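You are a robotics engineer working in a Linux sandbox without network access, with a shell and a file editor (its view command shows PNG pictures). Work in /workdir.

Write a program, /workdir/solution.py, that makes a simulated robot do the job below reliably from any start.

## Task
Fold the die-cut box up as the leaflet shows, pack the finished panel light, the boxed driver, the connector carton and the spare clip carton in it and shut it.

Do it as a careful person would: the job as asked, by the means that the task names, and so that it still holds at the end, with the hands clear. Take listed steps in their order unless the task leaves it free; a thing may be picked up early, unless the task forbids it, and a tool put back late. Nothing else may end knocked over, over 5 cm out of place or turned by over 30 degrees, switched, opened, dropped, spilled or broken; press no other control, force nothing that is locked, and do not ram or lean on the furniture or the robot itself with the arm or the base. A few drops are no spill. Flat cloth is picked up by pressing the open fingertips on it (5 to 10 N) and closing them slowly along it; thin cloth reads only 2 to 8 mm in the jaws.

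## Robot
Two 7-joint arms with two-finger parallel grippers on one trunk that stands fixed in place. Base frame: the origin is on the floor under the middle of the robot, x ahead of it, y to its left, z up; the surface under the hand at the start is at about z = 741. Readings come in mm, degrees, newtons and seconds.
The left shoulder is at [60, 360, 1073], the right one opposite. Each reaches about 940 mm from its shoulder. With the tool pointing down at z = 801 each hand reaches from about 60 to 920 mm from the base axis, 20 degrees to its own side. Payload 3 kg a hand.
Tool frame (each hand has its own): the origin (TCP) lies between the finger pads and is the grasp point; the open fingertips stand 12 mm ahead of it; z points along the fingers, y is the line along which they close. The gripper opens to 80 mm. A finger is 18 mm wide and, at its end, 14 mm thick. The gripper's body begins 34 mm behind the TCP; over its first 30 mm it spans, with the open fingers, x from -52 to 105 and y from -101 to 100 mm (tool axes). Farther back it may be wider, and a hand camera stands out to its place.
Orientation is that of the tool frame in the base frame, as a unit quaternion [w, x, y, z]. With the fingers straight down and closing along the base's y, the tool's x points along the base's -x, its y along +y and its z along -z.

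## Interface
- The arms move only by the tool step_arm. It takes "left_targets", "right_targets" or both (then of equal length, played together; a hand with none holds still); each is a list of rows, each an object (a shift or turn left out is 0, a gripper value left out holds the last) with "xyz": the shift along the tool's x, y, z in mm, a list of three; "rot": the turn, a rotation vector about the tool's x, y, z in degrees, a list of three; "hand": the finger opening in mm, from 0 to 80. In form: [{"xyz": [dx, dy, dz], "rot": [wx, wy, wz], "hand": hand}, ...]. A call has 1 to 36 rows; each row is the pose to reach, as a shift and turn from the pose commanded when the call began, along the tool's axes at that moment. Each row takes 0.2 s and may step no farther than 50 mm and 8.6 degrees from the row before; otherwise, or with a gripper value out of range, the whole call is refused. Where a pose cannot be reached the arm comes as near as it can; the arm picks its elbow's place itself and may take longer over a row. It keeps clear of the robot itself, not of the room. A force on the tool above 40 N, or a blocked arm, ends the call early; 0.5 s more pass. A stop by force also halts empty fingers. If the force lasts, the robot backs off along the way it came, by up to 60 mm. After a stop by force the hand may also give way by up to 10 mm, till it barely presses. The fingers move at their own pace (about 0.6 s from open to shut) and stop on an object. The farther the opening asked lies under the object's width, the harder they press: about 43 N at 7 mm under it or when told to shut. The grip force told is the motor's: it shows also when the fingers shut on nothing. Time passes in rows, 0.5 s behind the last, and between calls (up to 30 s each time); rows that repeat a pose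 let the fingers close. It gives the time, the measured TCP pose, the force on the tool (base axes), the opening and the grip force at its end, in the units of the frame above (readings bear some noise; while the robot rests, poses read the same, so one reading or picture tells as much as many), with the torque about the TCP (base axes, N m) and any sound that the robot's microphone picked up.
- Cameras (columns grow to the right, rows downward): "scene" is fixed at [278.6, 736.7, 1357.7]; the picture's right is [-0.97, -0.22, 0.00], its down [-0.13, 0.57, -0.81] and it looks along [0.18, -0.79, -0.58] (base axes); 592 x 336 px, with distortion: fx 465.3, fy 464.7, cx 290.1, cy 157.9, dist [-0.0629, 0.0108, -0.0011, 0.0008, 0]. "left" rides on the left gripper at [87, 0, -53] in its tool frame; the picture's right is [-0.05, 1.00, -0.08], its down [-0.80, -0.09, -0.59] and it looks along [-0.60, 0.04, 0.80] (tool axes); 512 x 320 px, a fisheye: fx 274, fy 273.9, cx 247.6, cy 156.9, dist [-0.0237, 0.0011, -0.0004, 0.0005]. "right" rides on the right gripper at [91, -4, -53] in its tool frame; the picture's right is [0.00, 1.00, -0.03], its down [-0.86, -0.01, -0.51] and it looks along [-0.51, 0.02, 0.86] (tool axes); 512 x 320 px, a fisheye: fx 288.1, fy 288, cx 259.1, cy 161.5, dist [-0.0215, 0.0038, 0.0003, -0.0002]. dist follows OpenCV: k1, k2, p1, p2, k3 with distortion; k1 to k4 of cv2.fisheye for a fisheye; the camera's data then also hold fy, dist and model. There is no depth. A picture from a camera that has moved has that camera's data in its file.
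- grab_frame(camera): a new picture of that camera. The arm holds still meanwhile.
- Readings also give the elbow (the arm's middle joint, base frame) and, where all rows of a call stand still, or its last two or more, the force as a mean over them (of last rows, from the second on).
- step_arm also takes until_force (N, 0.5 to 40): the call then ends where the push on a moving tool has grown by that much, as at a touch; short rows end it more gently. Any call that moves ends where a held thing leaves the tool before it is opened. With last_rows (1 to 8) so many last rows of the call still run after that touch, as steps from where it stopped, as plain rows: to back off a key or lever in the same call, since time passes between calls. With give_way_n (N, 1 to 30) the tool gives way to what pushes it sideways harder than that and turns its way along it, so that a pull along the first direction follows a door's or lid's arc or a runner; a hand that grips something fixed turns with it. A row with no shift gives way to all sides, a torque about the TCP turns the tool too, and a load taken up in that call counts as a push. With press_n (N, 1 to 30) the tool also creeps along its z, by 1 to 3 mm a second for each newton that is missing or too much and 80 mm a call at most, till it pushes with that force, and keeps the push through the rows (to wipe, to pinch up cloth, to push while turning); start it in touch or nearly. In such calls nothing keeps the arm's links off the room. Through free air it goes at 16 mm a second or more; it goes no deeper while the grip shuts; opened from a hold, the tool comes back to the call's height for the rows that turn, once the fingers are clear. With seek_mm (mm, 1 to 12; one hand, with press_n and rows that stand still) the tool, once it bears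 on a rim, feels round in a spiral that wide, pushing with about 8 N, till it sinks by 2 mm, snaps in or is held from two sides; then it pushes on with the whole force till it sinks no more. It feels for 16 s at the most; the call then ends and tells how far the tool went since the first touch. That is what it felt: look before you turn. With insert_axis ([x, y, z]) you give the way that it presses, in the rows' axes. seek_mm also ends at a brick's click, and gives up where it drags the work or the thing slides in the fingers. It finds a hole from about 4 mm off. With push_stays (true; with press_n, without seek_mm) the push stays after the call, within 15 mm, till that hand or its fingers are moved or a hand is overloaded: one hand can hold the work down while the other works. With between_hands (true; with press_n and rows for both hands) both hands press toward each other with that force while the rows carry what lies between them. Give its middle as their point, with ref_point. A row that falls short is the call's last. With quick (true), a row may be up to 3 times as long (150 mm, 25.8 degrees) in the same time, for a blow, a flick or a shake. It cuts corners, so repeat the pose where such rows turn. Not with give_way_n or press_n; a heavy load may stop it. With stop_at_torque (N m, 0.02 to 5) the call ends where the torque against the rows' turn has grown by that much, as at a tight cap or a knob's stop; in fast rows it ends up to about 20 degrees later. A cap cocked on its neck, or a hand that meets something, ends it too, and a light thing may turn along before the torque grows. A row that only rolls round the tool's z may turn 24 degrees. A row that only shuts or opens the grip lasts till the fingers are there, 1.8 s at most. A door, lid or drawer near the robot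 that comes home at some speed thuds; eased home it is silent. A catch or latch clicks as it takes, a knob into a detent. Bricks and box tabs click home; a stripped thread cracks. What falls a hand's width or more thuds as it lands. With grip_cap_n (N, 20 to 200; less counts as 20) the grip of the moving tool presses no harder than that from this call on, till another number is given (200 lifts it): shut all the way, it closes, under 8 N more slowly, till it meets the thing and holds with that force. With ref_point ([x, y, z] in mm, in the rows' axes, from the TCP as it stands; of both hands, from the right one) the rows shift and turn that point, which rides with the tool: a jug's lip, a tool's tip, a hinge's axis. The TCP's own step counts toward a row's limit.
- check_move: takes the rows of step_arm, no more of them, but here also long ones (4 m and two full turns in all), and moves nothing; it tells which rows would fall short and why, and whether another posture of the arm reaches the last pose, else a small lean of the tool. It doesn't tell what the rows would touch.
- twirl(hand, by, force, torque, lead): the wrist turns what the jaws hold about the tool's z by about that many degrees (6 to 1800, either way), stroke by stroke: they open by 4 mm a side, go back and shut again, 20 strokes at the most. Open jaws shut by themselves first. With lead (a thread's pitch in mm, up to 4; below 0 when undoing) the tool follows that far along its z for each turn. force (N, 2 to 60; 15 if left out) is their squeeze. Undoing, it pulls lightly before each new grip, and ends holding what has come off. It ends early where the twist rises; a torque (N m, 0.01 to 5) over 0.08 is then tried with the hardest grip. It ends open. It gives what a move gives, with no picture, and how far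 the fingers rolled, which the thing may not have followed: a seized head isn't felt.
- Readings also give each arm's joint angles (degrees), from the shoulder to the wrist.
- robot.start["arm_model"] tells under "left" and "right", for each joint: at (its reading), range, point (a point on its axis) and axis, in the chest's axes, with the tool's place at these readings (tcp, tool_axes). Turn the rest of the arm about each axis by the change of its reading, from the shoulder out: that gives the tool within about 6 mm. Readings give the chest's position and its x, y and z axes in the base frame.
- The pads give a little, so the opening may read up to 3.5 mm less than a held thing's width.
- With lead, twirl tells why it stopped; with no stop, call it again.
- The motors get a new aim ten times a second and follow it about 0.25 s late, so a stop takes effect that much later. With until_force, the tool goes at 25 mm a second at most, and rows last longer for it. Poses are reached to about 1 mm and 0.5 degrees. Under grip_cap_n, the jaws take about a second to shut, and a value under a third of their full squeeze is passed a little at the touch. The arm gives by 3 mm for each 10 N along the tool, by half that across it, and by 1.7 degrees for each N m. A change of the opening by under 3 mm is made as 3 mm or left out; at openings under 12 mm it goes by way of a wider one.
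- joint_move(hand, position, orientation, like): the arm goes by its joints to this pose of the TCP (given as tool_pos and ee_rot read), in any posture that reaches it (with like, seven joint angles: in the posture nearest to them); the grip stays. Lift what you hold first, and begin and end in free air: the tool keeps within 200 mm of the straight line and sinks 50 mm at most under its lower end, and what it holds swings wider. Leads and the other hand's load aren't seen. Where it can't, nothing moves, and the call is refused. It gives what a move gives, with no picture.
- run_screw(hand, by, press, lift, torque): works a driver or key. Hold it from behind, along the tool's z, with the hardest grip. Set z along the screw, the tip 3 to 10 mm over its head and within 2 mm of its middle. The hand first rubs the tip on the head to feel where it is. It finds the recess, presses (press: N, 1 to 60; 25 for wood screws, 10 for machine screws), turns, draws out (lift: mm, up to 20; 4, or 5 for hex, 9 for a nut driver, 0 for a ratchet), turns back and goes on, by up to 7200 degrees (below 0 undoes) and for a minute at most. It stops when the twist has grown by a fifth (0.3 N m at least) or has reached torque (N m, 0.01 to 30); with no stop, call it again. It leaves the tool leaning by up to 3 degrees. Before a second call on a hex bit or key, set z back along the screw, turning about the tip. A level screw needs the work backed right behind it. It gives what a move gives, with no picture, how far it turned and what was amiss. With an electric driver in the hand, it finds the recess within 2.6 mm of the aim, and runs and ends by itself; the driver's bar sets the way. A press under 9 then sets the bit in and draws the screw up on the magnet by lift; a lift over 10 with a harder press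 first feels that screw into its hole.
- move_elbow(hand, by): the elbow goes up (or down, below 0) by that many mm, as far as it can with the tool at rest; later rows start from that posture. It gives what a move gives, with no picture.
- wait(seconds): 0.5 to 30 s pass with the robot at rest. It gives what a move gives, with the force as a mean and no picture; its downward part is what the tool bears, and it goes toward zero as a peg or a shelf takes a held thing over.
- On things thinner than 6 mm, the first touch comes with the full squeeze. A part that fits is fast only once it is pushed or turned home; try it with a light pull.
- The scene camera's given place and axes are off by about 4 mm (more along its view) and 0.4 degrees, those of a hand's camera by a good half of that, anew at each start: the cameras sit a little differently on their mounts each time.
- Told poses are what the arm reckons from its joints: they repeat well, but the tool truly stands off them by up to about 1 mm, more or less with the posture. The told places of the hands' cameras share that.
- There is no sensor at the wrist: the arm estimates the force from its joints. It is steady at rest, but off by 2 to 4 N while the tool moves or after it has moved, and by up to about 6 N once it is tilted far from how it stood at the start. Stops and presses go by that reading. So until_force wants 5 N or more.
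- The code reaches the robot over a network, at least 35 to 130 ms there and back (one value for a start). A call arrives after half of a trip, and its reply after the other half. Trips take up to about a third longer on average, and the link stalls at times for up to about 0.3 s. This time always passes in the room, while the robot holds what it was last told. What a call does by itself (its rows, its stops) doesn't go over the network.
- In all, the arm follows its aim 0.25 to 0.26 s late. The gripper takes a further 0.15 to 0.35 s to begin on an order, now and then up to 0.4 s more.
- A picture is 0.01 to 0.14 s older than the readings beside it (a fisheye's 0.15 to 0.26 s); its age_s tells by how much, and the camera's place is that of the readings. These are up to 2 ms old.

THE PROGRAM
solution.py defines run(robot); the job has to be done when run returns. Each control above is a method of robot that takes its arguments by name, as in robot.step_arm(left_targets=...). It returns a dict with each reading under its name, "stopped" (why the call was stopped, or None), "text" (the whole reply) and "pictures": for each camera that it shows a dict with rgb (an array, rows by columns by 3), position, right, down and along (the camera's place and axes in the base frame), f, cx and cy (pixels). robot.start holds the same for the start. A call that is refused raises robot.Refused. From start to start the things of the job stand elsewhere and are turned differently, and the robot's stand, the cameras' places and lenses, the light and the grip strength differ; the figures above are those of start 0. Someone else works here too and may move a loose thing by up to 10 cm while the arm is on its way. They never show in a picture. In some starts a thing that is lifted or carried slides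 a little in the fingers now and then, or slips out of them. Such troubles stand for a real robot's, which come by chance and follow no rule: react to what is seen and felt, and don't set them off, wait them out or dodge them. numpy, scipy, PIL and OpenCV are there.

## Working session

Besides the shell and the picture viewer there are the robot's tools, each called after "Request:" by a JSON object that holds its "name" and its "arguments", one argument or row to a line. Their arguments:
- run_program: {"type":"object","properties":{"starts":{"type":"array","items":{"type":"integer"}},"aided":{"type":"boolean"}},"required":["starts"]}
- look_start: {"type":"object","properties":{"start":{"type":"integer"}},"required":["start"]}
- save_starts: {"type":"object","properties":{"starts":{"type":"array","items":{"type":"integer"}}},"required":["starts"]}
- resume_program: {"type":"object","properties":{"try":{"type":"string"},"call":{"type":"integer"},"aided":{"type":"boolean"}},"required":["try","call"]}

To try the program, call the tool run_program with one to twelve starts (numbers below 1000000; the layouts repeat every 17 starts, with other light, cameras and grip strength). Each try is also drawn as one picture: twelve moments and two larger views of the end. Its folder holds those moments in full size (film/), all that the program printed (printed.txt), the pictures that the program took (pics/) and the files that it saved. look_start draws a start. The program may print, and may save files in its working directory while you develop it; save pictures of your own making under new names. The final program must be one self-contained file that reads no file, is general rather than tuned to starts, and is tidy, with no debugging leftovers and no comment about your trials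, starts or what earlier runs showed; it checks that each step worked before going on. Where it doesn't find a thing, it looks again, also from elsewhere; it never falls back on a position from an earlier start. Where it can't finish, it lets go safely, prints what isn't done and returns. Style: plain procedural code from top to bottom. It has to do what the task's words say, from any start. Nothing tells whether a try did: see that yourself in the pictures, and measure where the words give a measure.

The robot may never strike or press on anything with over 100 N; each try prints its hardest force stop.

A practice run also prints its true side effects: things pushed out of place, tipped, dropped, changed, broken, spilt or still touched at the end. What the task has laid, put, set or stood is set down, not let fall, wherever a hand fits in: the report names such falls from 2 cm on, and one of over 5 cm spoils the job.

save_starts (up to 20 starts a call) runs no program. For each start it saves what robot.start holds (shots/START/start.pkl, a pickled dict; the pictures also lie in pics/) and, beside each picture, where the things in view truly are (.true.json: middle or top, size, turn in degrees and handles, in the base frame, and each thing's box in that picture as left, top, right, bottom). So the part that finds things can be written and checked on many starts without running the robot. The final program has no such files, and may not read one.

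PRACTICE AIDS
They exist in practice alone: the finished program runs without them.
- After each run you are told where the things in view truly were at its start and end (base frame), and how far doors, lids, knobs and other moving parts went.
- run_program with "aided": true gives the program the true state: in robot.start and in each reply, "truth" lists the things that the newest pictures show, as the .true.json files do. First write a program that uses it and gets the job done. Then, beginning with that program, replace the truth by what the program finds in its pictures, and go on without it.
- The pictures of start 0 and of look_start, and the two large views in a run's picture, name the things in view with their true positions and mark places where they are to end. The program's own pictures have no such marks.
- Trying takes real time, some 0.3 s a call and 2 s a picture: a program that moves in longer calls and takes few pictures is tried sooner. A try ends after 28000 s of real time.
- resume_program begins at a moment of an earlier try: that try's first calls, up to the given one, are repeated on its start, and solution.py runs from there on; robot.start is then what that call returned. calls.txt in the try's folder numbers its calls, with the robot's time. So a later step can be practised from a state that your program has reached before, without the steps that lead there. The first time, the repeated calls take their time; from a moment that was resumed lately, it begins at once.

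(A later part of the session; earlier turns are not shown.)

```bash
cd /workdir && cat s2.py
```

```text
# ---------------------------------------------------------------- cameras

def block(xs, ys, zs):
    return np.array([[x, y, z] for x in xs for y in ys for z in zs], float)


HAND_BLOCKS = [block((-32, 32), (-102, 102), (-32, -105)), block((-56, 108), (-26, 26), (-50, -100)),
               block((64, 108), (-26, 26), (-30, -60)), block((-55, 55), (-85, 85), (-105, -260))]


def project(view, points):
    """Where points show in a hand camera's fisheye picture."""
    x, y, z = np.moveaxis((points - view['eye']) @ view['axes'], -1, 0)
    radius = np.hypot(x, y) + 1e-9
    angle = np.minimum(np.arctan2(radius, z), 1.4)
    scale = angle * np.polyval([*view['dist'][::-1], 1], angle ** 2) / radius
    return np.stack([view['cx'] + view['f'] * x * scale, view['cy'] + view['fy'] * y * scale], -1)


def pick(image, pixels):
    """The image's values at these pixels; 0 outside it."""
    flat = pixels.reshape(-1, 2).astype(np.float32)
    padded = np.vstack([flat, np.zeros((1000 - len(flat) % 1000, 2), np.float32)]).reshape(-1, 1000, 2)
    values = cv2.remap(image, padded, None, cv2.INTER_LINEAR).reshape(-1, *image.shape[2:])
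    return values[:len(flat)].reshape(pixels.shape[:-1] + image.shape[2:])


def robot_free(view):
    """1 where the picture shows no part of the robot's hands and forearms, else 0."""
    mask = np.ones(view['rgb'].shape[:2], np.float32)
    for hand in HANDS:
        position, rotation = tool_pose(hand)
        half = reading(hand, 'grip_width') / 2
        finger = np.vstack([block((-11, 11), (half - 3, half + 16), (14,)),
                            block((-14, 14), (half - 3, half + 32), (-20, -36))])
        parts = [finger, finger * [1, -1, 1]] + HAND_BLOCKS[:1 if hand == view['hand'] else None]
        parts = [part @ rotation.T + position for part in parts]
        if hand != view['hand']:
            joints = arm_pose(hand, reading(hand, 'joint angles'))[2]
            parts.append(np.vstack([joint + block(*[(-75, 75)] * 3) for joint in joints[[3, 4, 6]]]))
        for part in parts:
            points = np.linspace(part[:, None], part[None], 7).reshape(-1, 3)
            rays = points - view['eye']
            points = points[rays @ view['axes'][:, 2] > 0.2 * norm(rays)]
            if len(points):
                cv2.fillConvexPoly(mask, cv2.convexHull(project(view, points).astype(np.int32)), 0)
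    mask[:2] = mask[-2:] = mask[:, :2] = mask[:, -2:] = 0
    return mask


def remounted(view, error):
    """The view with its camera shifted (mm) and turned (degrees) along its own axes."""
    turn = cv2.Rodrigues(np.radians(error[3:]))[0]
    return dict(view, eye=view['eye'] + view['axes'] @ error[:3], axes=view['axes'] @ turn)


def take_view(hand):
    job.reply = job.robot.wait(seconds=0.5)
    view = dict(job.robot.grab_frame(camera=hand)['pictures'][hand], hand=hand)
    view['eye'] = np.array(view['position'], float)
    view['axes'] = np.column_stack([view['right'], view['down'], view['along']])
    view['rgb'] = cv2.GaussianBlur(view['rgb'].astype(np.float32), (0, 0), 0.7)
    view['free'] = robot_free(view)
    return remounted(view, job.mount[hand])


# An outline is (pixels, inward normals, shade): points along the edges that a model shows in one
# view, and for each the change of colour (a unit vector) that is expected on stepping inward.

def edge_profiles(view, outline, reach):
    """How strongly the expected edge shows at each offset along the normals."""
    pixels, normals, shade = outline
    offsets = np.arange(-reach - 1, reach + 1.1, 0.5)
    probes = pixels[:, None] + offsets[:, None] * normals[:, None]
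    colours = pick(view['rgb'], probes)
    along = np.einsum('nkc,nc->nk', colours, shade)
    strength = (along[:, 2:] - along[:, :-2]) / (colours.mean((1, 2))[:, None] + 20)
    shown = (pick(view['free'], probes).min(1) > 0.99) & shade.any(1)
    return offsets[1:-1], strength * shown[:, None], shown


def edge_count(view, outline, reach):
    """How many points of the outline lie on an edge, and how many are in view."""
    _, strength, shown = edge_profiles(view, outline, reach)
    return np.tanh(np.maximum(strength.max(1), 0) ** 2 / 0.012).sum(), shown.sum()


def edge_evidence(views, model, values, reach=1):
    return np.sum([edge_count(view, model(values, view), reach) for view in views], 0)


def fit_outline(views, model, guess, doubt, reaches=(10, 6, 3, 2)):
    """Adjust a model's values until its outline lies on the pictures' edges."""
    values, doubt = np.array(guess, float), np.array(doubt, float)
    for reach in reaches:
        slopes, gaps = [], []
        for view in views:
            outline = model(values, view)
            offsets, strength, _ = edge_profiles(view, outline, reach)
            best = (strength * (1 - 0.5 * (offsets / offsets[-1]) ** 2))[:, 1:-1].argmax(1) + 1
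            before, peak, after = (strength[np.arange(len(best)), best + k] for k in (-1, 0, 1))
            good = (peak > 0.06) & (2 * peak > before + after)
            between = np.clip((after - before) / np.maximum(2 * peak - before - after, 1e-6) / 4, -0.5, 0.5)
            moved = [model(values + 0.01 * unit, view)[0] - outline[0] for unit in np.eye(len(values))]
            slopes.append(np.einsum('knc,nc->nk', moved, outline[1])[good] / 0.01)
            gaps.append((offsets[best] + between)[good])
        slopes, gaps, change = np.vstack(slopes), np.concatenate(gaps), np.zeros(len(values))
        for width in np.geomspace(reach, 0.3 + reach / 10, 8):
            weighted = slopes.T / (1 + ((gaps - slopes @ change) / width) ** 2) ** 2
            change = np.linalg.solve(weighted @ slopes + np.diag(doubt ** -2),
                                     weighted @ gaps + (guess - values) / doubt ** 2)
        values += change
    return values


def polygon_samples(corners, spacing):
    """Points along a flat polygon's edges, and for each a neighbour along the edge and one inside."""
    corners = np.array(corners, float)
    samples = []
    for a, b in zip(corners, np.roll(corners, -1, 0)):
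        count = int(norm(b - a) // spacing)
        along = (b - a) / norm(b - a)
        inward = corners.mean(0) - a - along * ((corners.mean(0) - a) @ along)
        for t in (np.arange(count) + 0.5) / max(count, 1):
            samples.append(a + (b - a) * t + np.array([0 * along, along, inward / norm(inward)]))
    return np.array(samples)


def outline_of(view, samples, shade):
    here, along, inside = np.moveaxis(project(view, samples), 1, 0)
    normals = (along - here)[:, ::-1] * [1, -1] / (norm(along - here)[:, None] + 1e-9)
    normals *= np.sign(np.sum(normals * (inside - here), 1))[:, None]
    return here, normals, np.broadcast_to(shade, (len(here), 3))


# ---------------------------------------------------------------- the box's shape

def mirrored(half):
    return half + [(-u, v) for u, v in half[::-1]]


def die_cut():
    """The panels as name: (parent, point on the crease, direction away from the crease, corners)."""
    panels = {
        'floor': (None, None, None, mirrored([(119.5, -97.5), (119.5, 97.5)])),
        'front': ('floor', (0, 97.5), (0, 1), mirrored([(120, 97.5), (120, 150.5)])),
        'ledge': ('front', (0, 150.5), (0, 1), mirrored([(116.5, 150.5), (116.5, 157.4)])),
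        'inner': ('ledge', (0, 157.4), (0, 1), mirrored([(116.5, 157.4), (113.5, 209)])),
        'back': ('floor', (0, -97.5), (0, -1), mirrored([(119.5, -97.5), (119.5, -150.5)])),
        'lid': ('back', (0, -150.5), (0, -1), mirrored([(115, -150.5), (115, -335.7)])),
        'flap': ('lid', (0, -335.7), (0, -1), mirrored([(109, -335.7), (97, -380)]))}
    for s, side in ((1, 'far'), (-1, 'near')):
        wall = [(119.5, -94.3), (172.8, -94.3), (172.8, 94.3), (119.5, 94.3)]
        ear = [(122.5, 94.3), (171, 94.3), (171, 134), (160, 154), (122.5, 154)]
        wing = [(115, -154), (128, -161), (141, -177), (157.5, -207), (157.5, -313), (115, -330)]
        panels[f'{side} side'] = 'floor', (119.5 * s, 0), (s, 0), np.multiply(wall, (s, 1))
        panels[f'{side} wing'] = 'lid', (115 * s, 0), (s, 0), np.multiply(wing, (s, 1))
        for t, end in ((1, 'front'), (-1, 'back')):
            panels[f'{side} {end} ear'] = f'{side} side', (0, 94.3 * t), (0, t), np.multiply(ear, (s, t))
    return panels


PANELS = die_cut()
PANEL_SAMPLES = {name: polygon_samples(panel[3], 8) for name, panel in PANELS.items()}
SLOT_SAMPLES = np.vstack([polygon_samples([(u, 88.5), (u + 37, 88.5), (u + 37, 93), (u, 93)], 2.2) for u in (-84, 47)])
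TABLE, BROWN, WHITE = range(3)
SHADES = np.zeros((3, 3, 3))
SHADES[BROWN, TABLE] = 0.85, 0.52, 0.05
SHADES[WHITE, TABLE] = 0.58, 0.58, 0.58
SHADES[WHITE, BROWN] = -0.1, 0.35, 0.93
SHADES[BROWN, WHITE] = 0.1, -0.35, -0.93


def panel_frames(origin, yaw, folds):
    """For each panel, the rotation and shift that take its flat (u, v, 0) to its middle plane."""
    frames = {'floor': (spin(UP, yaw), origin + 1.5 * UP)}
    for name, (parent, crease, away, _) in list(PANELS.items())[1:]:
        rotation, shift = frames[parent]
        turned = rotation @ spin([away[1], -away[0], 0], folds[name])
        frames[name] = turned, shift + (rotation - turned)[:, :2] @ crease
    return frames


def in_polygon(points, corners):
    corners = np.array(corners, float)
    normals = (np.roll(corners, -1, 0) - corners)[:, ::-1] * [1, -1]
    sides = points @ normals.T > np.sum(corners * normals, 1)
    return sides.all(-1) | ~sides.any(-1)


def first_hits(eye, points, frames):
    """The colour and the number of the panel that the rays toward these points meet first."""
    nearest, colour, panel = np.full(len(points), np.inf), np.full(len(points), TABLE), np.full(len(points), -1)
    for number, (name, (rotation, shift)) in enumerate(frames.items()):
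        start, rays = (eye - shift) @ rotation, (points - eye) @ rotation
        length = (1.5 * np.sign(start[2]) - start[2]) / (rays[:, 2] + 1e-9)
        hit = (0 < length) & (length < nearest) & in_polygon(start[:2] + length[:, None] * rays[:, :2], PANELS[name][3])
        nearest[hit], colour[hit], panel[hit] = length[hit], BROWN if start[2] > 0 else WHITE, number
    return colour, panel


def box_edges(view, origin, yaw, folds):
    """Points along the edges of the box's panels and slots, and their shades as this view shows them."""
    frames = panel_frames(origin, yaw, folds)
    samples, backs, owners = [], [], []
    for number, (name, (rotation, shift)) in enumerate(frames.items()):
        normal = rotation[:, 2] * np.sign((view['eye'] - shift) @ rotation[:, 2])
        samples.append(PANEL_SAMPLES[name] @ rotation[:, :2].T + shift + 1.5 * normal)
        backs += [-2 * normal] * len(samples[-1])
        owners += [number] * len(samples[-1])
    samples, backs = np.vstack(samples), np.array(backs)
    slots = SLOT_SAMPLES @ spin(UP, yaw)[:, :2].T + origin + 3 * UP
    inward, rays = samples[:, 2] - samples[:, 0], samples[:, 0] - view['eye']
    probes = np.vstack([samples[:, 0] + 3 * inward, samples[:, 0] - 7 * inward, slots[:, 0]])
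    (inside, outside, _), (panel, _, over_slot) = (np.split(part, [len(samples), 2 * len(samples)])
                                                   for part in first_hits(view['eye'], probes, frames))
    shown = (panel == owners) & (np.sum(backs * rays, 1) > 0.24 * norm(rays))
    top_shows = (inward[:, 2] < -0.8) & (inside == BROWN)
    slot_shows = (over_slot == 0) & (folds['inner'] < 45)
    shades = [SHADES[inside, outside] * shown[:, None], -SHADES[BROWN, TABLE] * slot_shows[:, None]]
    return np.vstack([samples + (backs * top_shows[:, None])[:, None], slots]), np.vstack(shades)


def box_outline(view, origin, yaw, folds):
    return outline_of(view, *box_edges(view, origin, yaw, folds))


def covered_by_box(points, origin, yaw):
    """Which points of the table lie under the flat blank."""
    flat = (points - origin[:2]) @ spin(UP, yaw)[:2, :2]
    return np.any([in_polygon(flat, panel[3]) for panel in PANELS.values()], 0)


# ---------------------------------------------------------------- surveying the table

CELL = 4.0
GRID = np.dstack(np.meshgrid(np.arange(200, 1200, CELL), np.arange(-900, 800, CELL), indexing='ij'))


def from_above(view, height):
    """The picture laid on a level plane over GRID, and where it covers that plane."""
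    pixels = project(view, np.dstack([GRID, np.full(GRID.shape[:2], height)]))
    return pick(view['rgb'], pixels), pick(view['free'], pixels) > 0.99


def find_blank(views, height):
    """Search the table for the flat blank's outline. Returns its origin, its yaw and the share that fits."""
    slopes = np.zeros((2, *GRID.shape[:2]), np.float32)
    for view in views:
        colours, seen = from_above(view, height)
        redness = np.log(colours[..., 0] + 10) - 0.5 * np.log(colours[..., 2] + 10)
        slope = np.array([ndimage.gaussian_filter(redness, 1.5, order) for order in ((1, 0), (0, 1))])
        slopes += slope / np.hypot(np.hypot(*slope), 0.06) * ndimage.binary_erosion(seen, iterations=5)
    samples = np.vstack(list(PANEL_SAMPLES.values()))
    inward = samples[:, 2] - samples[:, 0]
    outer = ~covered_by_box(samples[:, 0] - 7 * inward, np.zeros(2), 0)
    best = []
    for yaw in range(-80, 81, 2):
        turn = spin(UP, yaw)[:2, :2]
        cells = np.round(samples[outer, 0] @ turn.T / CELL).astype(int) + 100
        pattern = np.zeros((201, 201, 2), np.float32)
        pattern[tuple(cells.T)] = inward[outer] @ turn.T
        score = sum(cv2.filter2D(slopes[k], -1, pattern[..., k], borderType=cv2.BORDER_CONSTANT) for k in (0, 1))
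        best.append((score.max(), *GRID.reshape(-1, 2)[score.argmax()], height, yaw))

    def model(values, view):
        return box_outline(view, values[:3], values[3], dict.fromkeys(PANELS, 0))
    values = fit_outline(views, model, max(best)[1:], (30, 30, 15, 5))
    found, in_view = edge_evidence(views, model, values, 2)
    return values[:3], values[3], found / max(in_view, 150)


def against_table(view, height):
    """The view from above as (brightness, redness, blueness) relative to the bare table, and its cover."""
    colours, seen = from_above(view, height)
    logs = ndimage.gaussian_filter(np.log(colours + 12), (0.7, 0.7, 0))
    tones = np.dstack([logs.mean(2), logs[..., 0] - logs[..., 1], logs[..., 2] - logs[..., 1]])
    seen = ndimage.binary_erosion(seen, iterations=2)
    sample = seen & job.bare
    return tones - np.median(tones[sample if sample.sum() > 50 else seen], 0), seen


def largest_patch(mask):
    patches = ndimage.label(mask)[0]
    return patches == np.bincount(patches[mask], minlength=2)[1:].argmax() + 1


def table_depth(points):
    """How far points lie beyond the table's near edge."""
    return points[..., 0] - np.polyval(job.edge, points[..., 1])


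def map_table(views):
    """Find the bare table, its near edge and the leaflet that stands at its back."""
    blank = covered_by_box(GRID, job.origin, job.yaw)
    away = ndimage.distance_transform_edt(~blank) * CELL
    job.bare = (away > 15) & (away < 130) & (GRID[..., 0] > job.origin[0] - 100)
    dark, bright, looks = np.zeros((3, *blank.shape))
    for view in views:
        tones, seen = against_table(view, job.origin[2])
        looks += seen
        dark += seen & (tones[..., 0] < 0.4) & (norm(tones[..., 1:]) < 0.11)
        bright += seen & (tones[..., 0] > 0.5)
    bare = ndimage.binary_opening(ndimage.binary_closing(dark > 0), np.ones((7, 7)))
    rim = bare[1:] & ~bare[:-1] & (np.roll(looks, 3, 0)[1:] > 0) & (away[1:] > 12)
    rim = GRID[1:][rim & (GRID[1:, :, 0] < job.origin[0])]
    lines = []
    for slope in np.arange(-0.3, 0.3, 0.005):
        counts, steps = np.histogram(rim[:, 0] - slope * rim[:, 1], np.arange(210, 700, 2))
        counts = np.convolve(counts, np.ones(5), 'same')
        lines.append((counts.max(), slope, steps[counts.argmax()]))
    count, *job.edge = max(lines)
    if count < 40:
        raise Stuck("the table's edge was not found")
    depth = table_depth(GRID)
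    job.bare = largest_patch((bare | (away < 15)) & (depth > 0) & (depth < 660))
    hull = cv2.convexHull(np.argwhere(job.bare)[:, ::-1].astype(np.int32))
    job.table = cv2.fillConvexPoly(np.zeros(blank.shape, np.uint8), hull, 1) > 0
    job.bare &= bare
    tall = ndimage.binary_closing((bright > 0) & ~bare & (away > 8) & (depth > 330) & (depth < 560), iterations=2)
    job.leaflet = GRID[ndimage.binary_opening(tall & (abs(GRID[..., 1]) < 400), np.ones((9, 9)))]


# ---------------------------------------------------------------- finding the things

def search_box(views, spread):
    """The box's rough place (x, y, yaw) within this many mm of where it was."""
    edges = [box_edges(view, job.origin, job.yaw, job.folds) for view in views]
    edges = [(samples[shades.any(1)][::2] - job.origin, shades[shades.any(1)][::2]) for samples, shades in edges]
    steps = np.arange(-spread, spread + 1, 8)
    scores = []
    for x, y, turn in block(steps, steps, np.arange(-(spread // 24), spread // 24 + 1) * 3):
        score = -0.1 * norm([x, y, 4 * turn])
        for view, (samples, shades) in zip(views, edges):
            outline = outline_of(view, samples @ spin(UP, turn).T + job.origin + [x, y, 0], shades)
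            score += edge_count(view, outline, 4)[0]
        scores.append((score, job.origin[0] + x, job.origin[1] + y, job.yaw + turn))
    return max(scores)[1:]


def fitting_share(views, origin, yaw, folds):
    """The share of the box's outline that lies on edges, where it shows over the table and past the rack."""
    counts = []
    for view in views:
        samples, shades = box_edges(view, origin, yaw, folds)
        eye, rays = view['eye'], samples[:, 0] - view['eye']
        over_table = table_depth(eye + rays * (origin[2] - eye[2]) / rays[:, 2:]) > 5
        at_rack = eye + rays * np.clip((job.rack[1] - eye[1]) / (rays[:, 1:2] + 1e-9), 0, 1)
        plain = over_table & (norm(at_rack - job.rack) > 110)
        counts.append(edge_count(view, outline_of(view, samples, shades * plain[:, None]), 1.5))
    found, in_view = np.sum(counts, 0)
    return found / max(in_view, 30)


def fit_box(views, creases, spread, least):
    """Update the box's place and the angles of these creases, if at least this share of its outline fits."""
    def model(values, view):
        folds = job.folds | dict(zip(creases, values[3:]))
        return box_outline(view, np.r_[values[:2], job.origin[2]], values[2], folds)
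    guess = [*search_box(views, spread), *(job.folds[name] for name in creases)]
    doubt = [5, 5, 2] + [10] * len(creases)
    values = fit_outline(views, model, guess, doubt, (9, 5, 3))
    for k in range(3, len(values)):
        trials = [np.r_[values[:k], angle, values[k + 1:]] for angle in range(0, 110, 4)]
        scores = [np.dot(edge_evidence(views, model, trial, 2), (1, -0.4)) - abs(trial[k] - guess[k]) / 10
                  for trial in trials]
        values = trials[np.argmax(scores)]
    values = fit_outline(views, model, values, doubt, (3, 2))
    origin, folds = np.r_[values[:2], job.origin[2]], job.folds | dict(zip(creases, values[3:]))
    if fitting_share(views, origin, values[2], folds) < least:
        return False
    job.origin, job.yaw, job.folds = origin, values[2], folds
    return True


def look(hands, *creases):
    """Measure anew where the box stands and how far these creases are folded."""
    for u, z in ((-45, 15), (90, 15), (-45, -30)):
        views = [take_view(hand) for hand in hands]
        if fit_box(views, creases, 24, 0.6) or fit_box(views, creases, 112, 0.5):
            return views
        for hand in hands:
            travel(hand, [shifted(job.aim[hand], box_vector(u, SIDE[hand] * z, z))])
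    raise Stuck('the box is not where or how it should be')


LAMP_RIM = polygon_samples(85 * heading(np.arange(0, 360, 5)).T, 7)
BLUE = (-2.6, 3.4)
CARTONS = {  # size, weights of redness and blueness that single out its colour, shade of its edge
    'boxed driver': ((70, 36, 22), BLUE, (0.2, 0.45, 0.87)),
    'connector carton': ((42, 30, 20), (1.45, -1.45), (0.93, 0.33, -0.15)),
    'spare clip carton': ((42, 34, 20), (-4.0, -2.0), (0.05, 0.95, 0.3))}


def find_lamp(views):
    """The middle and the yaw of the panel light as it stands on edge, its flange to the left."""
    def model(values, view):
        rotation = spin(UP, values[2]) @ spin([1, 0, 0], 92)
        rim = LAMP_RIM @ rotation[:, :2].T + [*values[:2], job.origin[2] + 89] - 15 * rotation[:, 2]
        return outline_of(view, rim, SHADES[WHITE, TABLE] * (rim[:, 0, 2:] > job.origin[2] + 70))
    fits = [(0, 0, 0, 0)]
    for view in views:
        tones, seen = against_table(view, job.origin[2] + 10)
        rack = largest_patch(seen & (tones[..., 1:] @ BLUE > 1) & job.table & (GRID[..., 1] > job.origin[1]))
        tones, seen = against_table(view, job.origin[2] + 150)
        white = seen & (tones[..., 0] > 0.6) & (norm(tones[..., 1:]) < 0.2)
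        cells = GRID[largest_patch(white & ndimage.binary_dilation(rack, iterations=20))]
        for shift in block((-20, 0, 20, 40), (-8, 8), (0,)) if len(cells) > 50 else ():
            values = fit_outline(views, model, [*cells.mean(0), 0] + shift, (30, 30, 10))
            found, in_view = edge_evidence(views, model, values, 2)
            fits.append((found / max(in_view, 30), *values))
    share, x, y, yaw = max(fits)
    return SimpleNamespace(middle=np.array([x, y, job.origin[2] + 89]), yaw=yaw) if share > 0.5 else None


def carton_outline(view, values, size, base, shade):
    samples = polygon_samples(mirrored([(size[0] / 2, -size[1] / 2), (size[0] / 2, size[1] / 2)]), 4)
    foot = samples @ spin(UP, values[2])[:, :2].T + [*values[:2], base]
    facing = np.sum((foot[:, 0] - foot[:, 2]) * (view['eye'] - foot[:, 0]), 1) > 60
    weights = np.r_[np.ones(len(foot)), facing]
    return outline_of(view, np.vstack([foot + size[2] * UP, foot]), weights[:, None] * shade)


def carton_spots(name, view):
    """Where this view shows the two most vivid patches of a carton's colour and size."""
    size, hue, _ = CARTONS[name]
    tones, seen = against_table(view, job.origin[2] + 20)
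    colour = tones[..., 1:] @ hue
    coloured = ndimage.binary_closing(colour > 1, iterations=2) & seen & (norm(GRID - job.rack[:2]) > 140)
    patches = ndimage.label(coloured)[0]
    areas = np.bincount(patches.ravel()) * CELL ** 2 / (size[0] * size[1])
    vivid = np.bincount(patches.ravel(), (colour ** 2 * job.table).ravel()) * (0.25 < areas) * (areas < 3)
    return [GRID[patches == number].mean(0) for number in np.argsort(-vivid)[:2] if vivid[number] > vivid.max() / 2]


def find_carton(name, views):
    """A carton that lies on the table on any of its faces, or None."""
    size, _, shade = CARTONS[name]
    base, fits = job.origin[2], []
    for spot in (spot for view in views for spot in carton_spots(name, view)):
        for order in ((0, 1, 2), (0, 2, 1), (1, 2, 0)):
            lying = np.take(size, order)

            def model(values, view):
                return carton_outline(view, values, lying, base, shade)
            for yaw in range(0, 180, 20):
                values = fit_outline(views, model, [*spot, yaw], (20, 20, 30), (6, 4, 2))
                found, in_view = edge_evidence(views, model, values)
                fits.append((found / max(in_view, 30) + 0.1 * (order[2] == 2), *values, *lying))
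    if not fits or max(fits)[0] < 0.55:
        return None
    share, x, y, yaw, *lying = max(fits)
    return SimpleNamespace(foot=np.array([x, y, base]), yaw=yaw, size=lying, share=share)
```

```bash
cd /workdir && sed -n 330,594p s3.py
```

```text
def shift_tray(place):
    """Slide the tray along the table by its near wall until it stands in this place."""
    for _ in range(4):
        if norm(place[:2] - job.origin[:2]) < 9 and abs(place[2] - job.yaw) < 2.5:
            return
        pinch_side(-40)
        job.origin[:2], job.yaw = place[:2], place[2]
        go('left', [(box_point(-120, -40, 43.5), box_orient(90))], step=12, turn=2)
        let_side_go()
        stand_aside('right')
        look(HANDS)
    raise Stuck('the tray does not slide')


def fold_ear(s, t):
    """Grip an ear and turn it in, then pinch it flat against its side so that it stays square."""
    hand, side = 'left' if t > 0 else 'right', f'{end_name(s)} side'
    name = f"{end_name(s)} {'front' if t > 0 else 'back'} ear"
    upright = box_orient(180 - 90 * t)
    leaning = box_orient(180 - 90 * t, 3 * s)
    crease = box_point(119.5 * s, 94.3 * t, 1.5) - 40 * leaning[:, 2]

    def turned(angle, width):
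        turn = spin(-leaning[:, 2], angle * s * t)
        return crease + turn @ box_vector(0, 38 * t, 0), turn @ leaning, width

    def at(outer_pad, v, width):
        return box_point((outer_pad - width / 2) * s, v * t, 36), upright, width
    keep_holding()
    hover(hand, shifted(turned(0, 56), box_vector(6 * s, 0, 0)), 95, 5)
    go(hand, [turned(0, 30), turned(0, 5), turned(0, 5)])
    go(hand, [turned(angle, 5) for angle in (*np.linspace(0, 120, 18), *np.linspace(120, 60, 10))])
    go(hand, [turned(60, 30)] * 3 + [shifted(turned(60, 30), 45 * UP)])
    for least in (12, 9, 9):
        keep_holding()
        hover(hand, at(140, 146, 50), 85)
        way = [at(140, 110, 50), at(136, 90, 50), at(128, 80, 50)]
        for width in (40, 30, 20, least):
            way += [opened(way[-1], width)] * 2 + [at(123.5, 68, width)]
        go(hand, way, step=12)
        go(hand, [opened(way[-1], 40)] * 2 + [at(123.5, 68, 40)] + [opened(at(123.5, 68, 40), 80)] * 2, step=12)
        go(hand, [at(128, 60, 80), at(120, 60, 80), at(120, 60, 80), at(134, 60, 80)], step=4)
        job.folds[name] = 88
        overlook(hand, 100 * s, 115 * t, upright, name, side)
        if job.folds[name] > 80:
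            return
    raise Stuck(f'the {name} does not stay in')


def fold_ears():
    shift_tray(job.tray_place)
    for t, holder, v in ((1, 'right', -170), (-1, 'left', 140)):
        hold_down(holder, 0, v, box_orient(180 + 90 * t), 15, elbow=8)
        fold_ear(1, t)
        fold_ear(-1, t)
        stand_aside(OTHER[holder])
        stand_aside(holder)
        look(HANDS)


def crease_front():
    """Stand the raised inner wall up, grip it and carry it round. Returns whether the front wall came along."""
    def pushing(wall, slope, width, gap=0):
        v, z = (99, 0) + 53 * heading(wall) + 58.3 * heading(slope)
        return box_point(0, v + gap - width / 2, z), box_orient(180), width

    def carrying(wall, width):
        return box_point(0, *((97.5, 45) + (55, 47) * heading(wall))), box_orient(180, 0, wall / 15), width
    wall, slope = job.folds['front'], job.folds['front'] + job.folds['ledge'] + 3
    gripped = wall + 0.6 * (100 - slope) * (wall > 10)
    hover('left', pushing(wall, slope, 50, 12))
    way = [pushing(*stage) for stage in np.linspace((wall, slope, 50), (gripped, 102, 16), 12)]
    go('left', way + way[-1:] * 2 + [shifted(way[-1], box_vector(0, 4, -13)), carrying(gripped, 16)], step=6)
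    came = (0.5 < set_fingers('left', 0, grip_cap_n=200) < 8
            and not go('left', [carrying(angle, 0) for angle in np.linspace(gripped, 91, 14)])
            and 0.5 < reading('left', 'grip_width') < 7)
    go('left', [carrying(angle, 0) for angle in np.linspace(90, 50, 6)] if came else [job.aim['left']])
    set_fingers('left', 40)
    go('left', [raised(job.aim['left'], 130)])
    job.folds.update(front=42 if came else 15, ledge=30)
    return came


def raise_front():
    for attempt in range(8):
        keep_holding()
        if job.folds['front'] + job.folds['ledge'] > 20:
            if crease_front():
                overlook('left', -40, 150, box_orient(180), 'ledge')
                return
        elif lift_edge('left', (0, 209), (0, 1), 80, 180, min(5.4 + 0.5 * attempt, 7.5), [(12, 35), (26, 47)],
                       [(42, 53), (52, 54), (30, 49), (10, 34), (-8, 34)]):
            job.folds.update(ledge=33, inner=3)
        overlook('left', -40, 150, box_orient(180), 'front', 'ledge')
    raise Stuck('the front wall did not fold')


def roll_front():
    """Roll the inner wall over the ears with one finger while the other backs the front wall."""
    def on_inner_wall(wall, slope, radius):
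        return ((97.5, 1.5) + 53 * heading(wall) + 7 * heading(wall + min(0.8 * (slope - wall), 90))
                + radius * heading(slope) + 1.5 * heading(slope - 90))

    def pushing(wall, slope, lean, width):
        rotation = box_orient(180, 0, lean)
        return box_point(0, *on_inner_wall(wall, slope, 44)) - rotation @ [0, -width / 2 - FINGER, TIP], rotation, width

    def backing(wall, slope, lean, slack=0):
        contact, outward = on_inner_wall(wall, slope, 28), heading(wall - 90)
        width = (((97.5, 1.5) - contact) @ outward + 1.5) / (heading(-lean) @ outward)
        return on_back_pad(box_point(0, *contact), lean, width + slack)
    keep_holding()
    hover('left', shifted(pushing(42, 72, 5, 14), box_vector(0, 22, 0)), 125)
    jammed = (go('left', [pushing(42, 72, 5, 30), pushing(60, 99, 14, 50), pushing(74, 125, 24, 60), pushing(77, 146, 34, 60)], step=10)
              or go('left', [backing(77, 158, 34, 20)] + [backing(77, 166, 34, slack) for slack in (18, 13, 8, 4, 0, 0)], step=4)
              or go('left', [backing(78, 178, 32), backing(90, 180, 26)], step=2)
              or go('left', [backing(91, 172, 26), backing(90, 184, 24)], step=2))
    if not jammed:
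        travel('right', [shifted(job.aim['right'], box_vector(0, -25, 60))], step=15)
        stand_aside('right')
        jammed = go('left', [backing(90, slope, np.interp(slope, (184, 240), (24, 0))) for slope in np.linspace(186, 245, 20)])
    if jammed:
        raise Stuck('the inner wall jammed')


def squeeze_front():
    """Squeeze the inner wall toward the front wall. Its tabs scrape on the floor, so it takes several goes."""
    go('left', [(box_point(0, 99.5 - width / 2, z), box_orient(180), width)
                for width, z in ((26, 42), (29, 37), (32, 32), (32, 29))], step=3)
    for _ in range(16):
        go('left', [(box_point(0, 90, 29.5), box_orient(180, 0, -10), 33)] * 4, turn=3)
        if set_fingers('left', 0, grip_cap_n=200) < 13.5:
            return
    raise Stuck('the inner wall does not come upright')


def lock_front():
    """Pinch both walls, and press and rock them until the tabs click into their slots."""
    job.heard = ''
    for newtons in (14, 18, 22, 25, 27):
        go('left', [(box_point(0, 94.5, 30), box_orient(180), 30)] * 4)
        set_fingers('left', 0, grip_cap_n=200)
        set_fingers('left', 0, grip_cap_n=20)
        position, upright = job.aim['left']
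        go('left', [(position, upright)] * 8 + [(position, box_orient(180, 0, -7))] * 3, turn=1, press_n=newtons)
        if job.heard.count('click') > 1:
            break
    eased = box_point(0, 94.5, 40), box_orient(180)
    travel('left', [eased] + [opened(eased, 40)] * 4 + [raised(eased, 115)], step=12)
    stand_aside('left')
    if job.heard.count('click') < 2:
        raise Stuck('the tabs did not click home')
    job.folds.update({name: 90 for name in PANELS if job.folds[name]})
    look(HANDS)


def square_front():
    """Press the top of the locked wall down so that it lies level."""
    top = box_point(0, 86, 69), box_orient(90), 0
    hover('left', shifted(top, 7 * UP), 110)
    if not feel('left', top, 4, 1):
        raise Stuck("the front wall's top was not felt")
    go('left', [job.aim['left']] * 16, press_n=25)
    travel('left', [raised(job.aim['left'], 115)], step=10)
    stand_aside('left')
    look(HANDS)


def fold_front():
    shift_tray(job.tray_place)
    hold_down('right', 0, -38, box_orient(270, 0, -16), 21, elbow=30)
    raise_front()
    roll_front()
    squeeze_front()
    lock_front()
    square_front()


# ---------------------------------------------------------------- creasing the lid

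AJAR = 13       # the angle at which the creased back wall holds the lid off the table


def backward(angle):
    """The direction of a panel behind the tray that has risen by this angle."""
    return box_vector(0, *heading(180 - angle))


def on_lid(angle, distance):
    """A point of the lid's middle line; up to 90 degrees the back wall turns with the lid."""
    return box_point(0, -97.5, 1.5) + 53 * backward(min(angle, 90)) + distance * backward(angle)


def raise_back():
    """Crease the back wall by lifting the lid at its far wing."""
    def at(angle, width):
        grip = on_lid(angle, 117) + box_vector(117, 0, 0) + 30 * backward(angle + 90)
        return grip, box_orient(270, 0, angle - 18), width
    hover('right', at(0, 30), 110, 25)
    if not 0.5 < set_fingers('right', 0, grip_cap_n=200) < 8:
        raise Stuck('the wing was not gripped')
    go('right', [at(angle, 0) for angle in np.linspace(0, 64, 24)])
    go('right', [at(angle, 0) for angle in np.linspace(60, 20, 9)] + [at(20, 30)] * 4)
    travel('right', [shifted(at(20, 30), 60 * UP)], step=15)
    travel('right', [(box_point(-90, -300, 150), box_orient(180), 80)])
    job.folds['back'] = AJAR
    look(['right'], 'back')


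def flap_grip(lid, flap, width, out=26):
    return on_lid(lid, 185.2) + out * backward(lid + flap), box_orient(180, 0, lid + flap - 90), width


def on_back_pad(point, lean, width):
    """The pose that puts the tip of the rear finger's pad at this point."""
    rotation = box_orient(180, 0, lean)
    return point - rotation @ [0, -width / 2, TIP], rotation, width


def behind_lid(angle, distance, lean=-35, width=76):
    return on_back_pad(on_lid(angle, distance) - 1.5 * backward(angle + 90), lean, width)


def hook_under(angle, distance, lean):
    """Slip the rear finger's tip under the lid, up to this place. A lid that lies too low is raised first."""
    for attempt in range(3):
        if attempt or job.folds['back'] < angle + 1:
            raise_back()
        outside, under = behind_lid(angle, distance + 40, lean), behind_lid(angle, distance, lean)
        travel('right', [raised(job.aim['right'], 150), shifted(outside, 120 * UP)])
        set_elbow('right', 0)
        travel('right', [shifted(outside, 22 * UP)], step=15)
        if not go('right', [outside, under], until_force=6, step=3) or norm(job.aim['right'][0] - under[0]) < 5:
            return
        travel('right', [shifted(outside, 22 * UP), shifted(outside, 120 * UP)], step=15)
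    raise Stuck('the finger did not get under the lid')


def fold_flap():
    """Lift the lid by the flap's end, grip the flap, and fold it over while letting the lid down."""
    hook_under(3.7, 217.5, -35)
    go('right', [behind_lid(angle, np.interp(angle, (4, 45), (217, 200)), np.interp(angle, (15, 45), (-35, -45)))
                 for angle in np.linspace(5, 45, 16)])
    go('right', [behind_lid(45, 200, -45, width) for width in (60, 44, 28, 12)] + [flap_grip(45, 0, 0)] * 4, step=8)
    if not 0.5 < set_fingers('right', 0) < 8:
        raise Stuck('the flap was not gripped')
    stages = [*np.linspace((45, 0), (AJAR, 90), 24), *np.linspace((AJAR, 97), (AJAR, 118), 4)]
    stages += [*np.linspace((AJAR, 118), (AJAR, 60), 10)]
    if go('right', [flap_grip(*stage, 0) for stage in stages]) or reading('right', 'grip_width') < 0.5:
        raise Stuck('the flap did not fold')
    job.folds.update(back=AJAR, flap=60)


def crease_lid():
    """Fold the wings, the back wall and the flap. The right hand goes on holding the box by its flap."""
    shift_tray(job.wing_place)
    stand_aside('right', 460)
    for s in (-1, 1):
        stand_up('wing', s, (115, -262), 42.5, 8.5, [[167, 167], [167], [170], [172]], 88)
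    shift_tray(job.pack_place)
    pinch_side(70)
    raise_back()
    fold_flap()
    let_side_go()
```

```bash
cd /workdir && ls; ls runs 2>/dev/null | tail -30; cat B.py; cat dev.py; cat off.py; cat E.py
```

```text
B.py
E.py
L.sh
S.sh
cam.py
dev.py
dry.py
f1.py
f2.py
f3.py
f4.py
f5.py
final_v1.py
kin.py
lib0.py
lib1.py
lk.py
m.py
m_close.py
m_full.py
mont.py
mv.py
off.py
old
opt.py
ortho.py
pics
runs
s1.py
s2.py
s3.py
s4.py
shots
solution.py
st.py
start0
t1.py
t2.py
t3.py
t4.py
t5.py
t6.py
t7.py
t8.py
t9.py
tile.py
tr.py
v
x1.py
093_start64
093_start65
093_start66
093_start67
093_start68
094_start69
094_start70
094_start71
094_start72
094_start73
094_start75
094_start76
094_start78
094_start79
094_start81
094_start83
094_start84
095_start42
096_start102
096_start103
096_start104
096_start105
096_start106
096_start107
096_start108
096_start109
096_start110
096_start111
096_start112
096_start113
#!/usr/bin/env python3
# B.py 'script' [run_dir call]
import sys,pickle,base64
src=''.join(open(f'/workdir/s{k}.py').read() for k in (1,2,3,4))+open('/workdir/dev.py').read()
state,first=None,0
if len(sys.argv)>2:
    first=int(sys.argv[3]);state=base64.b64encode(pickle.load(open(f'/workdir/runs/{sys.argv[2]}/dev.pkl','rb'))[0][first])
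src+=f'SCRIPT = {sys.argv[1]!r}\nSTATE = {state!r}\nFIRST_CALL = {first}\n'
compile(src,'solution.py','exec');open('/workdir/solution.py','w').write(src)


# ================================================================ practice only
import pickle, traceback, zlib, base64, sys, time
DEV = SimpleNamespace(n=0, truth={}, states={}, looks=[], views=[], override=False, t0=time.time())
np.set_printoptions(suppress=True, precision=1, legacy='1.25')
def log(*a):
    with open('log.txt', 'a') as f: f.write(' '.join(map(str, a)) + '\n')
def num(v, d=0):
    return ' '.join(f'{x:.{d}f}' for x in np.ravel(v))
class Proxy:
    def __init__(self, robot):
        self.r, self.Refused, self.start = robot, robot.Refused, robot.start
        if 'left_tool_pos' not in self.start: self.start = self.wait(seconds=0.5)
    def __getattr__(self, name):
        def call(**kw):
            DEV.n += 1
            try: r = getattr(self.r, name)(**kw)
            except self.Refused as e:
                log(f' #{DEV.n} REFUSED {name}', str(e)[:150]); raise
            if name == 'grab_frame':
                DEV.truth.update({t['name']: t for t in r.get('truth', [])}); DEV.rgb = r['pictures'][kw['camera']]['rgb']
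            elif name != 'wait':
                DEV.truth = {}
            if name in ('step_arm', 'joint_move') and hasattr(job, 'origin'):
                f = sys._getframe(1)
                while f.f_code.co_name in ('move', 'go', 'travel', 'feel', 'set_fingers'): f = f.f_back
                Q = spin(UP, job.yaw)
                for h in HANDS:
                    if h + '_targets' in kw or kw.get('hand') == h:
                        p = np.array(r[h + '_tool_pos'])
                        st = '' if not r['stopped'] else 'touch' if 'changed by' in r['stopped'] else 'STOP ' + r['stopped'][8:100]
                        log(f" #{DEV.n} {f.f_code.co_name[:9]} {h[0]} [{num(in_box(p), 1)}] e[{num((p - job.aim[h][0]) @ Q)}] F[{num(np.array(r[h + '_ft_force']) @ Q)}] w{r[h + '_grip_width']:.1f}/{r[h + '_grasp_force']:.1f}",
                            f"o[{num(np.array(r[OTHER[h] + '_ft_force']) @ Q)}]", st, '|', num(r[h + '_joint angles']))
                extra = [l for l in r['text'].split('\n') if not l.startswith(('left_', 'right_', 'time_s', 'chest', 'left joints allow', 'right joints allow', 'stopped in', 'stops so far'))]
                if extra and name == 'step_arm': log(f' #{DEV.n} TEXT', ' / '.join(extra).replace('hand out of reach, approached as far as the arm can', 'OOR')[:200])
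            return r
        return call
def state():
    return pickle.dumps({k: v for k, v in vars(job).items() if k not in ('robot', 'reply')})
def true_box():
    T = DEV.truth
    if 'die-cut box' not in T: return None
    pts = [((0, 0), T['die-cut box']['centre'][:2])]
    back = T.get('die-cut box back wall', {}).get('now', 99)
    for n, p in (('front wall', (0, 97.5)), ('back wall', (0, -97.5)), ('left side', (119.5, 0)), ('right side', (-119.5, 0)), ('lid', (0, -150.5)), ('lid flap', (0, -335.7))):
        if 'die-cut box ' + n in T and ('lid' not in n or abs(back) < 3): pts.append((p, T['die-cut box ' + n]['pivot'][:2]))
    a, b = (np.array(x) @ [1, 1j] for x in zip(*pts))
    yaw = (T['die-cut box']['yaw']) % 360 - 180
    r = np.sum((b - b.mean()) * np.conj(a - a.mean())) + 3000 * np.exp(1j * np.radians(yaw)); r /= abs(r)
    c = b.mean() - r * a.mean()
    return np.array([c.real, c.imag, T['die-cut box']['foot_top_z'][0]]), np.degrees(np.angle(r))
TRUE_NAME = {n: 'die-cut box ' + {'front': 'front wall', 'ledge': 'wall top', 'inner': 'inner wall', 'back': 'back wall', 'flap': 'lid flap'}.get(n, n.replace('far', 'left').replace('near', 'right').replace('wing', 'lid wing')) for n in PANELS}
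def report(tag, creases=()):
    t = true_box()
    now = {n: DEV.truth[m]['now'] for n, m in TRUE_NAME.items() if m in DEV.truth}
    short = lambda n: ''.join(w[0] for w in n.split()) if ' ' in n else n[:3]
    txt = ' '.join(f"{short(n)}={now.get(n, np.nan):.0f}" + (f"({job.folds[n]:.0f})" if n in creases else '') for n in PANELS if n in creases or abs(now.get(n, 0)) > 1.5)
    err, over = '', ''
    if t:
        e = np.r_[(job.origin - t[0]) @ spin(UP, job.yaw), job.yaw - t[1]]; err = f'err[{num(e, 1)}]'
        if DEV.override and hasattr(DEV, 'cal') and (norm(e[:2]) > 3 or abs(e[3]) > 1.2):
            job.origin[:2], job.yaw, over = t[0][:2], t[1], 'OVERRIDE'
    for n in creases:
        if DEV.override and n in now and abs(now[n] - job.folds[n]) > 5: job.folds[n], over = now[n], over + ' OVERANGLE'
    log(f'LOOK #{DEV.n} {tag} [{num(job.origin)} {job.yaw:.1f}]', err, txt, over)
def things(tag):
    for n, t in DEV.truth.items():
        if n in CARTONS or 'light' in n: log(f'  {tag} {n[:9]} [{num(in_box(np.array(t["centre"])))}] yaw {t["yaw"] - job.yaw:.0f} tilt {t["tilt"]}')
def keep(kind, args, before):
    DEV.looks.append(dict(kind=kind, n=DEV.n, args=args, state=zlib.compress(before), truth=dict(DEV.truth), views=DEV.views)); DEV.views = []
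def wrap(name, after=None, mark=False):
    inner = globals()[name]
    def outer(*a, **k):
        before = state(); out = None
        if mark:
            DEV.states[DEV.n] = zlib.compress(before); log(f'== #{DEV.n} {name}', *[x for x in a if np.isscalar(x)], f"t={job.reply['time_s']:.0f} real={time.time() - DEV.t0:.0f}")
        try:
            out = inner(*a, **k); return out
        finally:
            if after: after(a, out, before)
    globals()[name] = outer
def after_view(a, v, before):
    DEV.views.append(dict(v, rgb=cv2.imencode('.png', DEV.rgb)[1], free=cv2.imencode('.png', v['free'].astype(np.uint8))[1], truth=dict(DEV.truth)))
def after_look(a, out, before):
    keep('look', a, before); report(''.join(h[0] for h in a[0]) + f' {getattr(DEV, "share", 0):.2f}', a[1:])
def after_carton(a, c, before):
    keep('carton', a[:1], before); t = {k: t for v in DEV.looks[-1]['views'] for k, t in v['truth'].items()}
    DEV.seen = dict(getattr(DEV, 'seen', {}), **t); t = DEV.seen.get(a[0])
    log('FIND', a[0][:9], c and f'[{num(c.foot[:2])}] {c.yaw:.0f} h{c.size[2]} s{c.share:.2f}', c and t and f"err[{num(c.foot[:2] - t['centre'][:2], 1)} {(c.yaw - t['yaw'] + 90) % 180 - 90:.0f}]")
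def after_lamp(a, c, before):
    t = {k: t for v in DEV.views for k, t in v['truth'].items()}; DEV.seen = t; t = t.get('finished panel light'); keep('lamp', (), before)
    log('FIND lamp', c and num(c.middle), c and t and f"err[{num(c.middle - t['centre'], 1)} {c.yaw - t['yaw']:.1f}]")
def after_cal(a, out, before):
    keep('cal', (), before); report('cal'); DEV.cal = 1; log('  mount', num(job.mount['left'], 2), '/', num(job.mount['right'], 2))
def after_in_box(a, out, before):
    log('FIND lamp in box', out); things('true')
wrap('take_view', after_view); wrap('look', after_look); wrap('find_carton', after_carton); wrap('find_lamp', after_lamp)
wrap('fitting_share', lambda a, out, before: setattr(DEV, 'share', out or 0)); wrap('check_cameras', after_cal); wrap('find_lamp_in_box', after_in_box)
wrap('look_at_blank', lambda a, out, before: (keep('blank', (), before), report('blank')))
for _n in '''survey set_aside slide_blank check_cameras fold_sides stand_up crease_lid clear_work_place fold_ears fold_ear fold_front roll_front squeeze_front lock_front shift_tray fold_wing raise_back fold_flap
pack_lamp take_lamp lay_lamp pack_cartons pack_carton shut_lid lower_lid tuck_flap'''.split():
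    if _n in globals(): wrap(_n, mark=True)
def rest(first='survey', last=None):
    names = [s.__name__ for s in STEPS.values()]
    for n in names[names.index(first):names.index(last) + 1 if last else None]: globals()[n]()
def run(robot):
    DEV.n = FIRST_CALL
    proxy = Proxy(robot)
    try:
        if STATE:
            vars(job).update(pickle.loads(zlib.decompress(base64.b64decode(STATE))), robot=proxy, reply=proxy.start); DEV.cal = 1
        else: begin(proxy)
        exec(SCRIPT, globals())
        log('DONE')
    except Exception as e:
        log('FAIL', repr(e), ' < '.join(f'{f.name}:{f.lineno}' for f in traceback.extract_tb(e.__traceback__)[::-1] if f.name not in ('outer', 'run', '<module>')))
    pickle.dump((DEV.states, DEV.looks), open('dev.pkl', 'wb'))
    DEV.override = False
    for c in ('scene', 'left', 'right'): proxy.grab_frame(camera=c)
    report('end'); things('end')
def peek(tag='', cams=('scene',)):
    for c in cams: job.robot.grab_frame(camera=c)
    now = {n: DEV.truth[m]['now'] for n, m in TRUE_NAME.items() if m in DEV.truth}
    log('PEEK', tag, f"t={job.reply['time_s']:.0f}", ' '.join(f"{''.join(w[0] for w in n.split()) if ' ' in n else n}={a}" for n, a in now.items()))
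def pause(s):
    job.reply = job.robot.wait(seconds=s)
def lidpeek(tag):
    for c in ('scene', 'left'): job.robot.grab_frame(camera=c)
    t = true_box(); now = {n: DEV.truth[m]['now'] for n, m in TRUE_NAME.items() if m in DEV.truth}
    log('PEEK', tag, t and f'tray[{num(in_box(t[0])[:2], 1)} {t[1] - job.yaw:.1f}]', [now.get(n) for n in ('back', 'lid', 'flap')])
def trace(name='finished panel light', cams=('scene',)):
    inner = globals()['move']
    def outer(*a, **k):
        out = inner(*a, **k)
        for c in cams: job.robot.grab_frame(camera=c)
        t = DEV.truth.get(name)
        if t: log(f'   at [{num(in_box(np.array(t["centre"])))}] yaw {t["yaw"] - job.yaw:.0f} tilt {t["tilt"]}')
        return out
    globals()['move'] = outer
import pickle,zlib,sys,time,glob
exec(''.join(open(f'/workdir/s{k}.py').read() for k in (1,2,3,4)))
_d=open('/workdir/dev.py').read()
exec(_d[:_d.index('def log')]+_d[_d.index('def num'):_d.index('class Proxy')]+_d[_d.index('def true_box'):_d.index('def report')])
def looks(run,kind='look'):
    for L in pickle.load(open(f'{run}/dev.pkl','rb'))[1]:
        if L['kind']!=kind: continue
        vars(job).update(pickle.loads(zlib.decompress(L['state'])));DEV.truth=L['truth']
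        L['views']=[dict(v,rgb=cv2.GaussianBlur(cv2.imdecode(v['rgb'],1).astype(np.float32),(0,0),0.7),free=cv2.imdecode(v['free'],0).astype(np.float32)) for v in L['views']]
        yield L
def draw(v,outline=None,K=1.0):
    im=cv2.resize((v['rgb']*(0.6+0.4*v['free'][...,None])).astype(np.uint8)[...,::-1],None,fx=K,fy=K).copy()
    o=outline or box_outline(v,job.origin,job.yaw,job.folds)
    _,s,shown=edge_profiles(v,o,1.5)
    for p,k in zip(o[0][shown],s.max(1)[shown]): cv2.circle(im,tuple(np.round(p*K).astype(int)),1,(0,255,0) if k>0.08 else (0,0,255),-1)
    return im
def sheet(ims,cols):
    ims=ims+[ims[0]*0]*(-len(ims)%cols)
    cv2.imwrite('/workdir/v/a.png',np.vstack([np.hstack(ims[k:k+cols]) for k in range(0,len(ims),cols)]))
if __name__=='__main__':
    ims=[]
    for a in sys.argv[1:]:
        r,ns=a.split(':');ns=list(map(int,ns.split(',')))
        for L in looks(glob.glob(f'runs/{r}*')[0]):
            if L['n'] in ns:
                fit_box(L['views'],L['args'][1:],8,0);ims+=[draw(v) for v in L['views']]
    sheet(ims,3)
def ed(f,*pairs):
    s=open('/workdir/'+f).read()
    for a,b in zip(pairs[::2],pairs[1::2]):
        assert s.count(a)==1,(s.count(a),a)
        s=s.replace(a,b)
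    open('/workdir/'+f,'w').write(s)
def cut(f,a,b,new):
    s=open('/workdir/'+f).read();i=s.index(a);j=s.index(b,i+1) if b else len(s)
    open('/workdir/'+f,'w').write(s[:i]+new+s[j:])
```

```bash
cd /workdir && for r in 096_start104 096_start106; do ls runs/$r; cat runs/$r/printed.txt; ls runs/$r/pics | tail -12; tail -45 runs/$r/calls.txt | cut -c1-200; done
```

```text
calls.txt
film
film.png
pics
printed.txt
solution.py
Stopped: the boxed driver could not be moved. Not done: pack the three cartons; shut the lid.
611_left.json
611_left.png
613_right.json
613_right.png
616_right.json
616_right.png
626_right.json
626_right.png
629_right.json
629_right.png
632_right.json
632_right.png
535 1076.3 s wait
536 1076.4 s grab_frame
537 1079.5 s step_arm
538 1081.4 s step_arm
539 1085.8 s step_arm
540 1090.5 s step_arm
541 1091.7 s step_arm
542 1093.6 s step_arm
543 1094.6 s step_arm
544 1095.9 s step_arm
545 1096.9 s wait
546 1097.0 s grab_frame
547 1098.5 s step_arm
548 1100.4 s step_arm
549 1102.0 s step_arm
550 1103.1 s step_arm
551 1104.5 s joint_move
552 1105.5 s step_arm
553 1108.7 s step_arm
554 1109.7 s wait
555 1109.8 s grab_frame
556 1110.8 s wait
557 1110.9 s grab_frame
558 1114.5 s step_arm
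559 1115.5 s wait
560 1115.6 s grab_frame
561 1117.7 s step_arm
562 1119.4 s step_arm
563 1124.0 s step_arm
564 1128.7 s step_arm
565 1130.9 s step_arm
566 1133.0 s step_arm
567 1135.2 s step_arm
568 1136.2 s wait
569 1136.3 s grab_frame
570 1137.8 s step_arm
571 1138.9 s wait
572 1138.9 s grab_frame
573 1140.2 s step_arm
574 1141.2 s wait
575 1141.3 s grab_frame
576 1143.1 s step_arm
577 1147.7 s step_arm
578 1149.2 s step_arm
579 1153.8 s step_arm
calls.txt
film
film.png
pics
printed.txt
solution.py
Stopped: the connector carton could not be moved. Not done: pack the three cartons; shut the lid.
703_left.json
703_left.png
720_right.json
720_right.png
727_left.json
727_left.png
731_right.json
731_right.png
734_right.json
734_right.png
737_right.json
737_right.png
637 1241.6 s step_arm
638 1243.6 s joint_move
639 1245.3 s step_arm
640 1249.9 s step_arm
641 1252.3 s step_arm
642 1254.4 s step_arm
643 1255.5 s wait
644 1255.5 s grab_frame
645 1261.0 s step_arm
646 1262.0 s step_arm
647 1266.2 s step_arm
648 1269.2 s step_arm
649 1270.5 s step_arm
650 1272.5 s step_arm
651 1274.4 s step_arm
652 1275.7 s step_arm
653 1277.3 s step_arm
654 1281.2 s step_arm
655 1284.4 s step_arm
656 1286.2 s step_arm
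657 1290.1 s step_arm
658 1291.2 s joint_move
659 1292.3 s wait
660 1292.5 s grab_frame
661 1295.9 s step_arm
662 1297.7 s step_arm
663 1302.2 s step_arm
664 1305.2 s step_arm
665 1307.5 s step_arm
666 1308.5 s wait
667 1308.6 s grab_frame
668 1311.3 s step_arm
669 1314.1 s step_arm
670 1315.2 s wait
671 1315.2 s grab_frame
672 1317.5 s step_arm
673 1318.5 s wait
674 1318.6 s grab_frame
675 1319.8 s step_arm
676 1320.9 s wait
677 1320.9 s grab_frame
678 1322.7 s step_arm
679 1327.3 s step_arm
680 1328.8 s step_arm
681 1333.4 s step_arm
```

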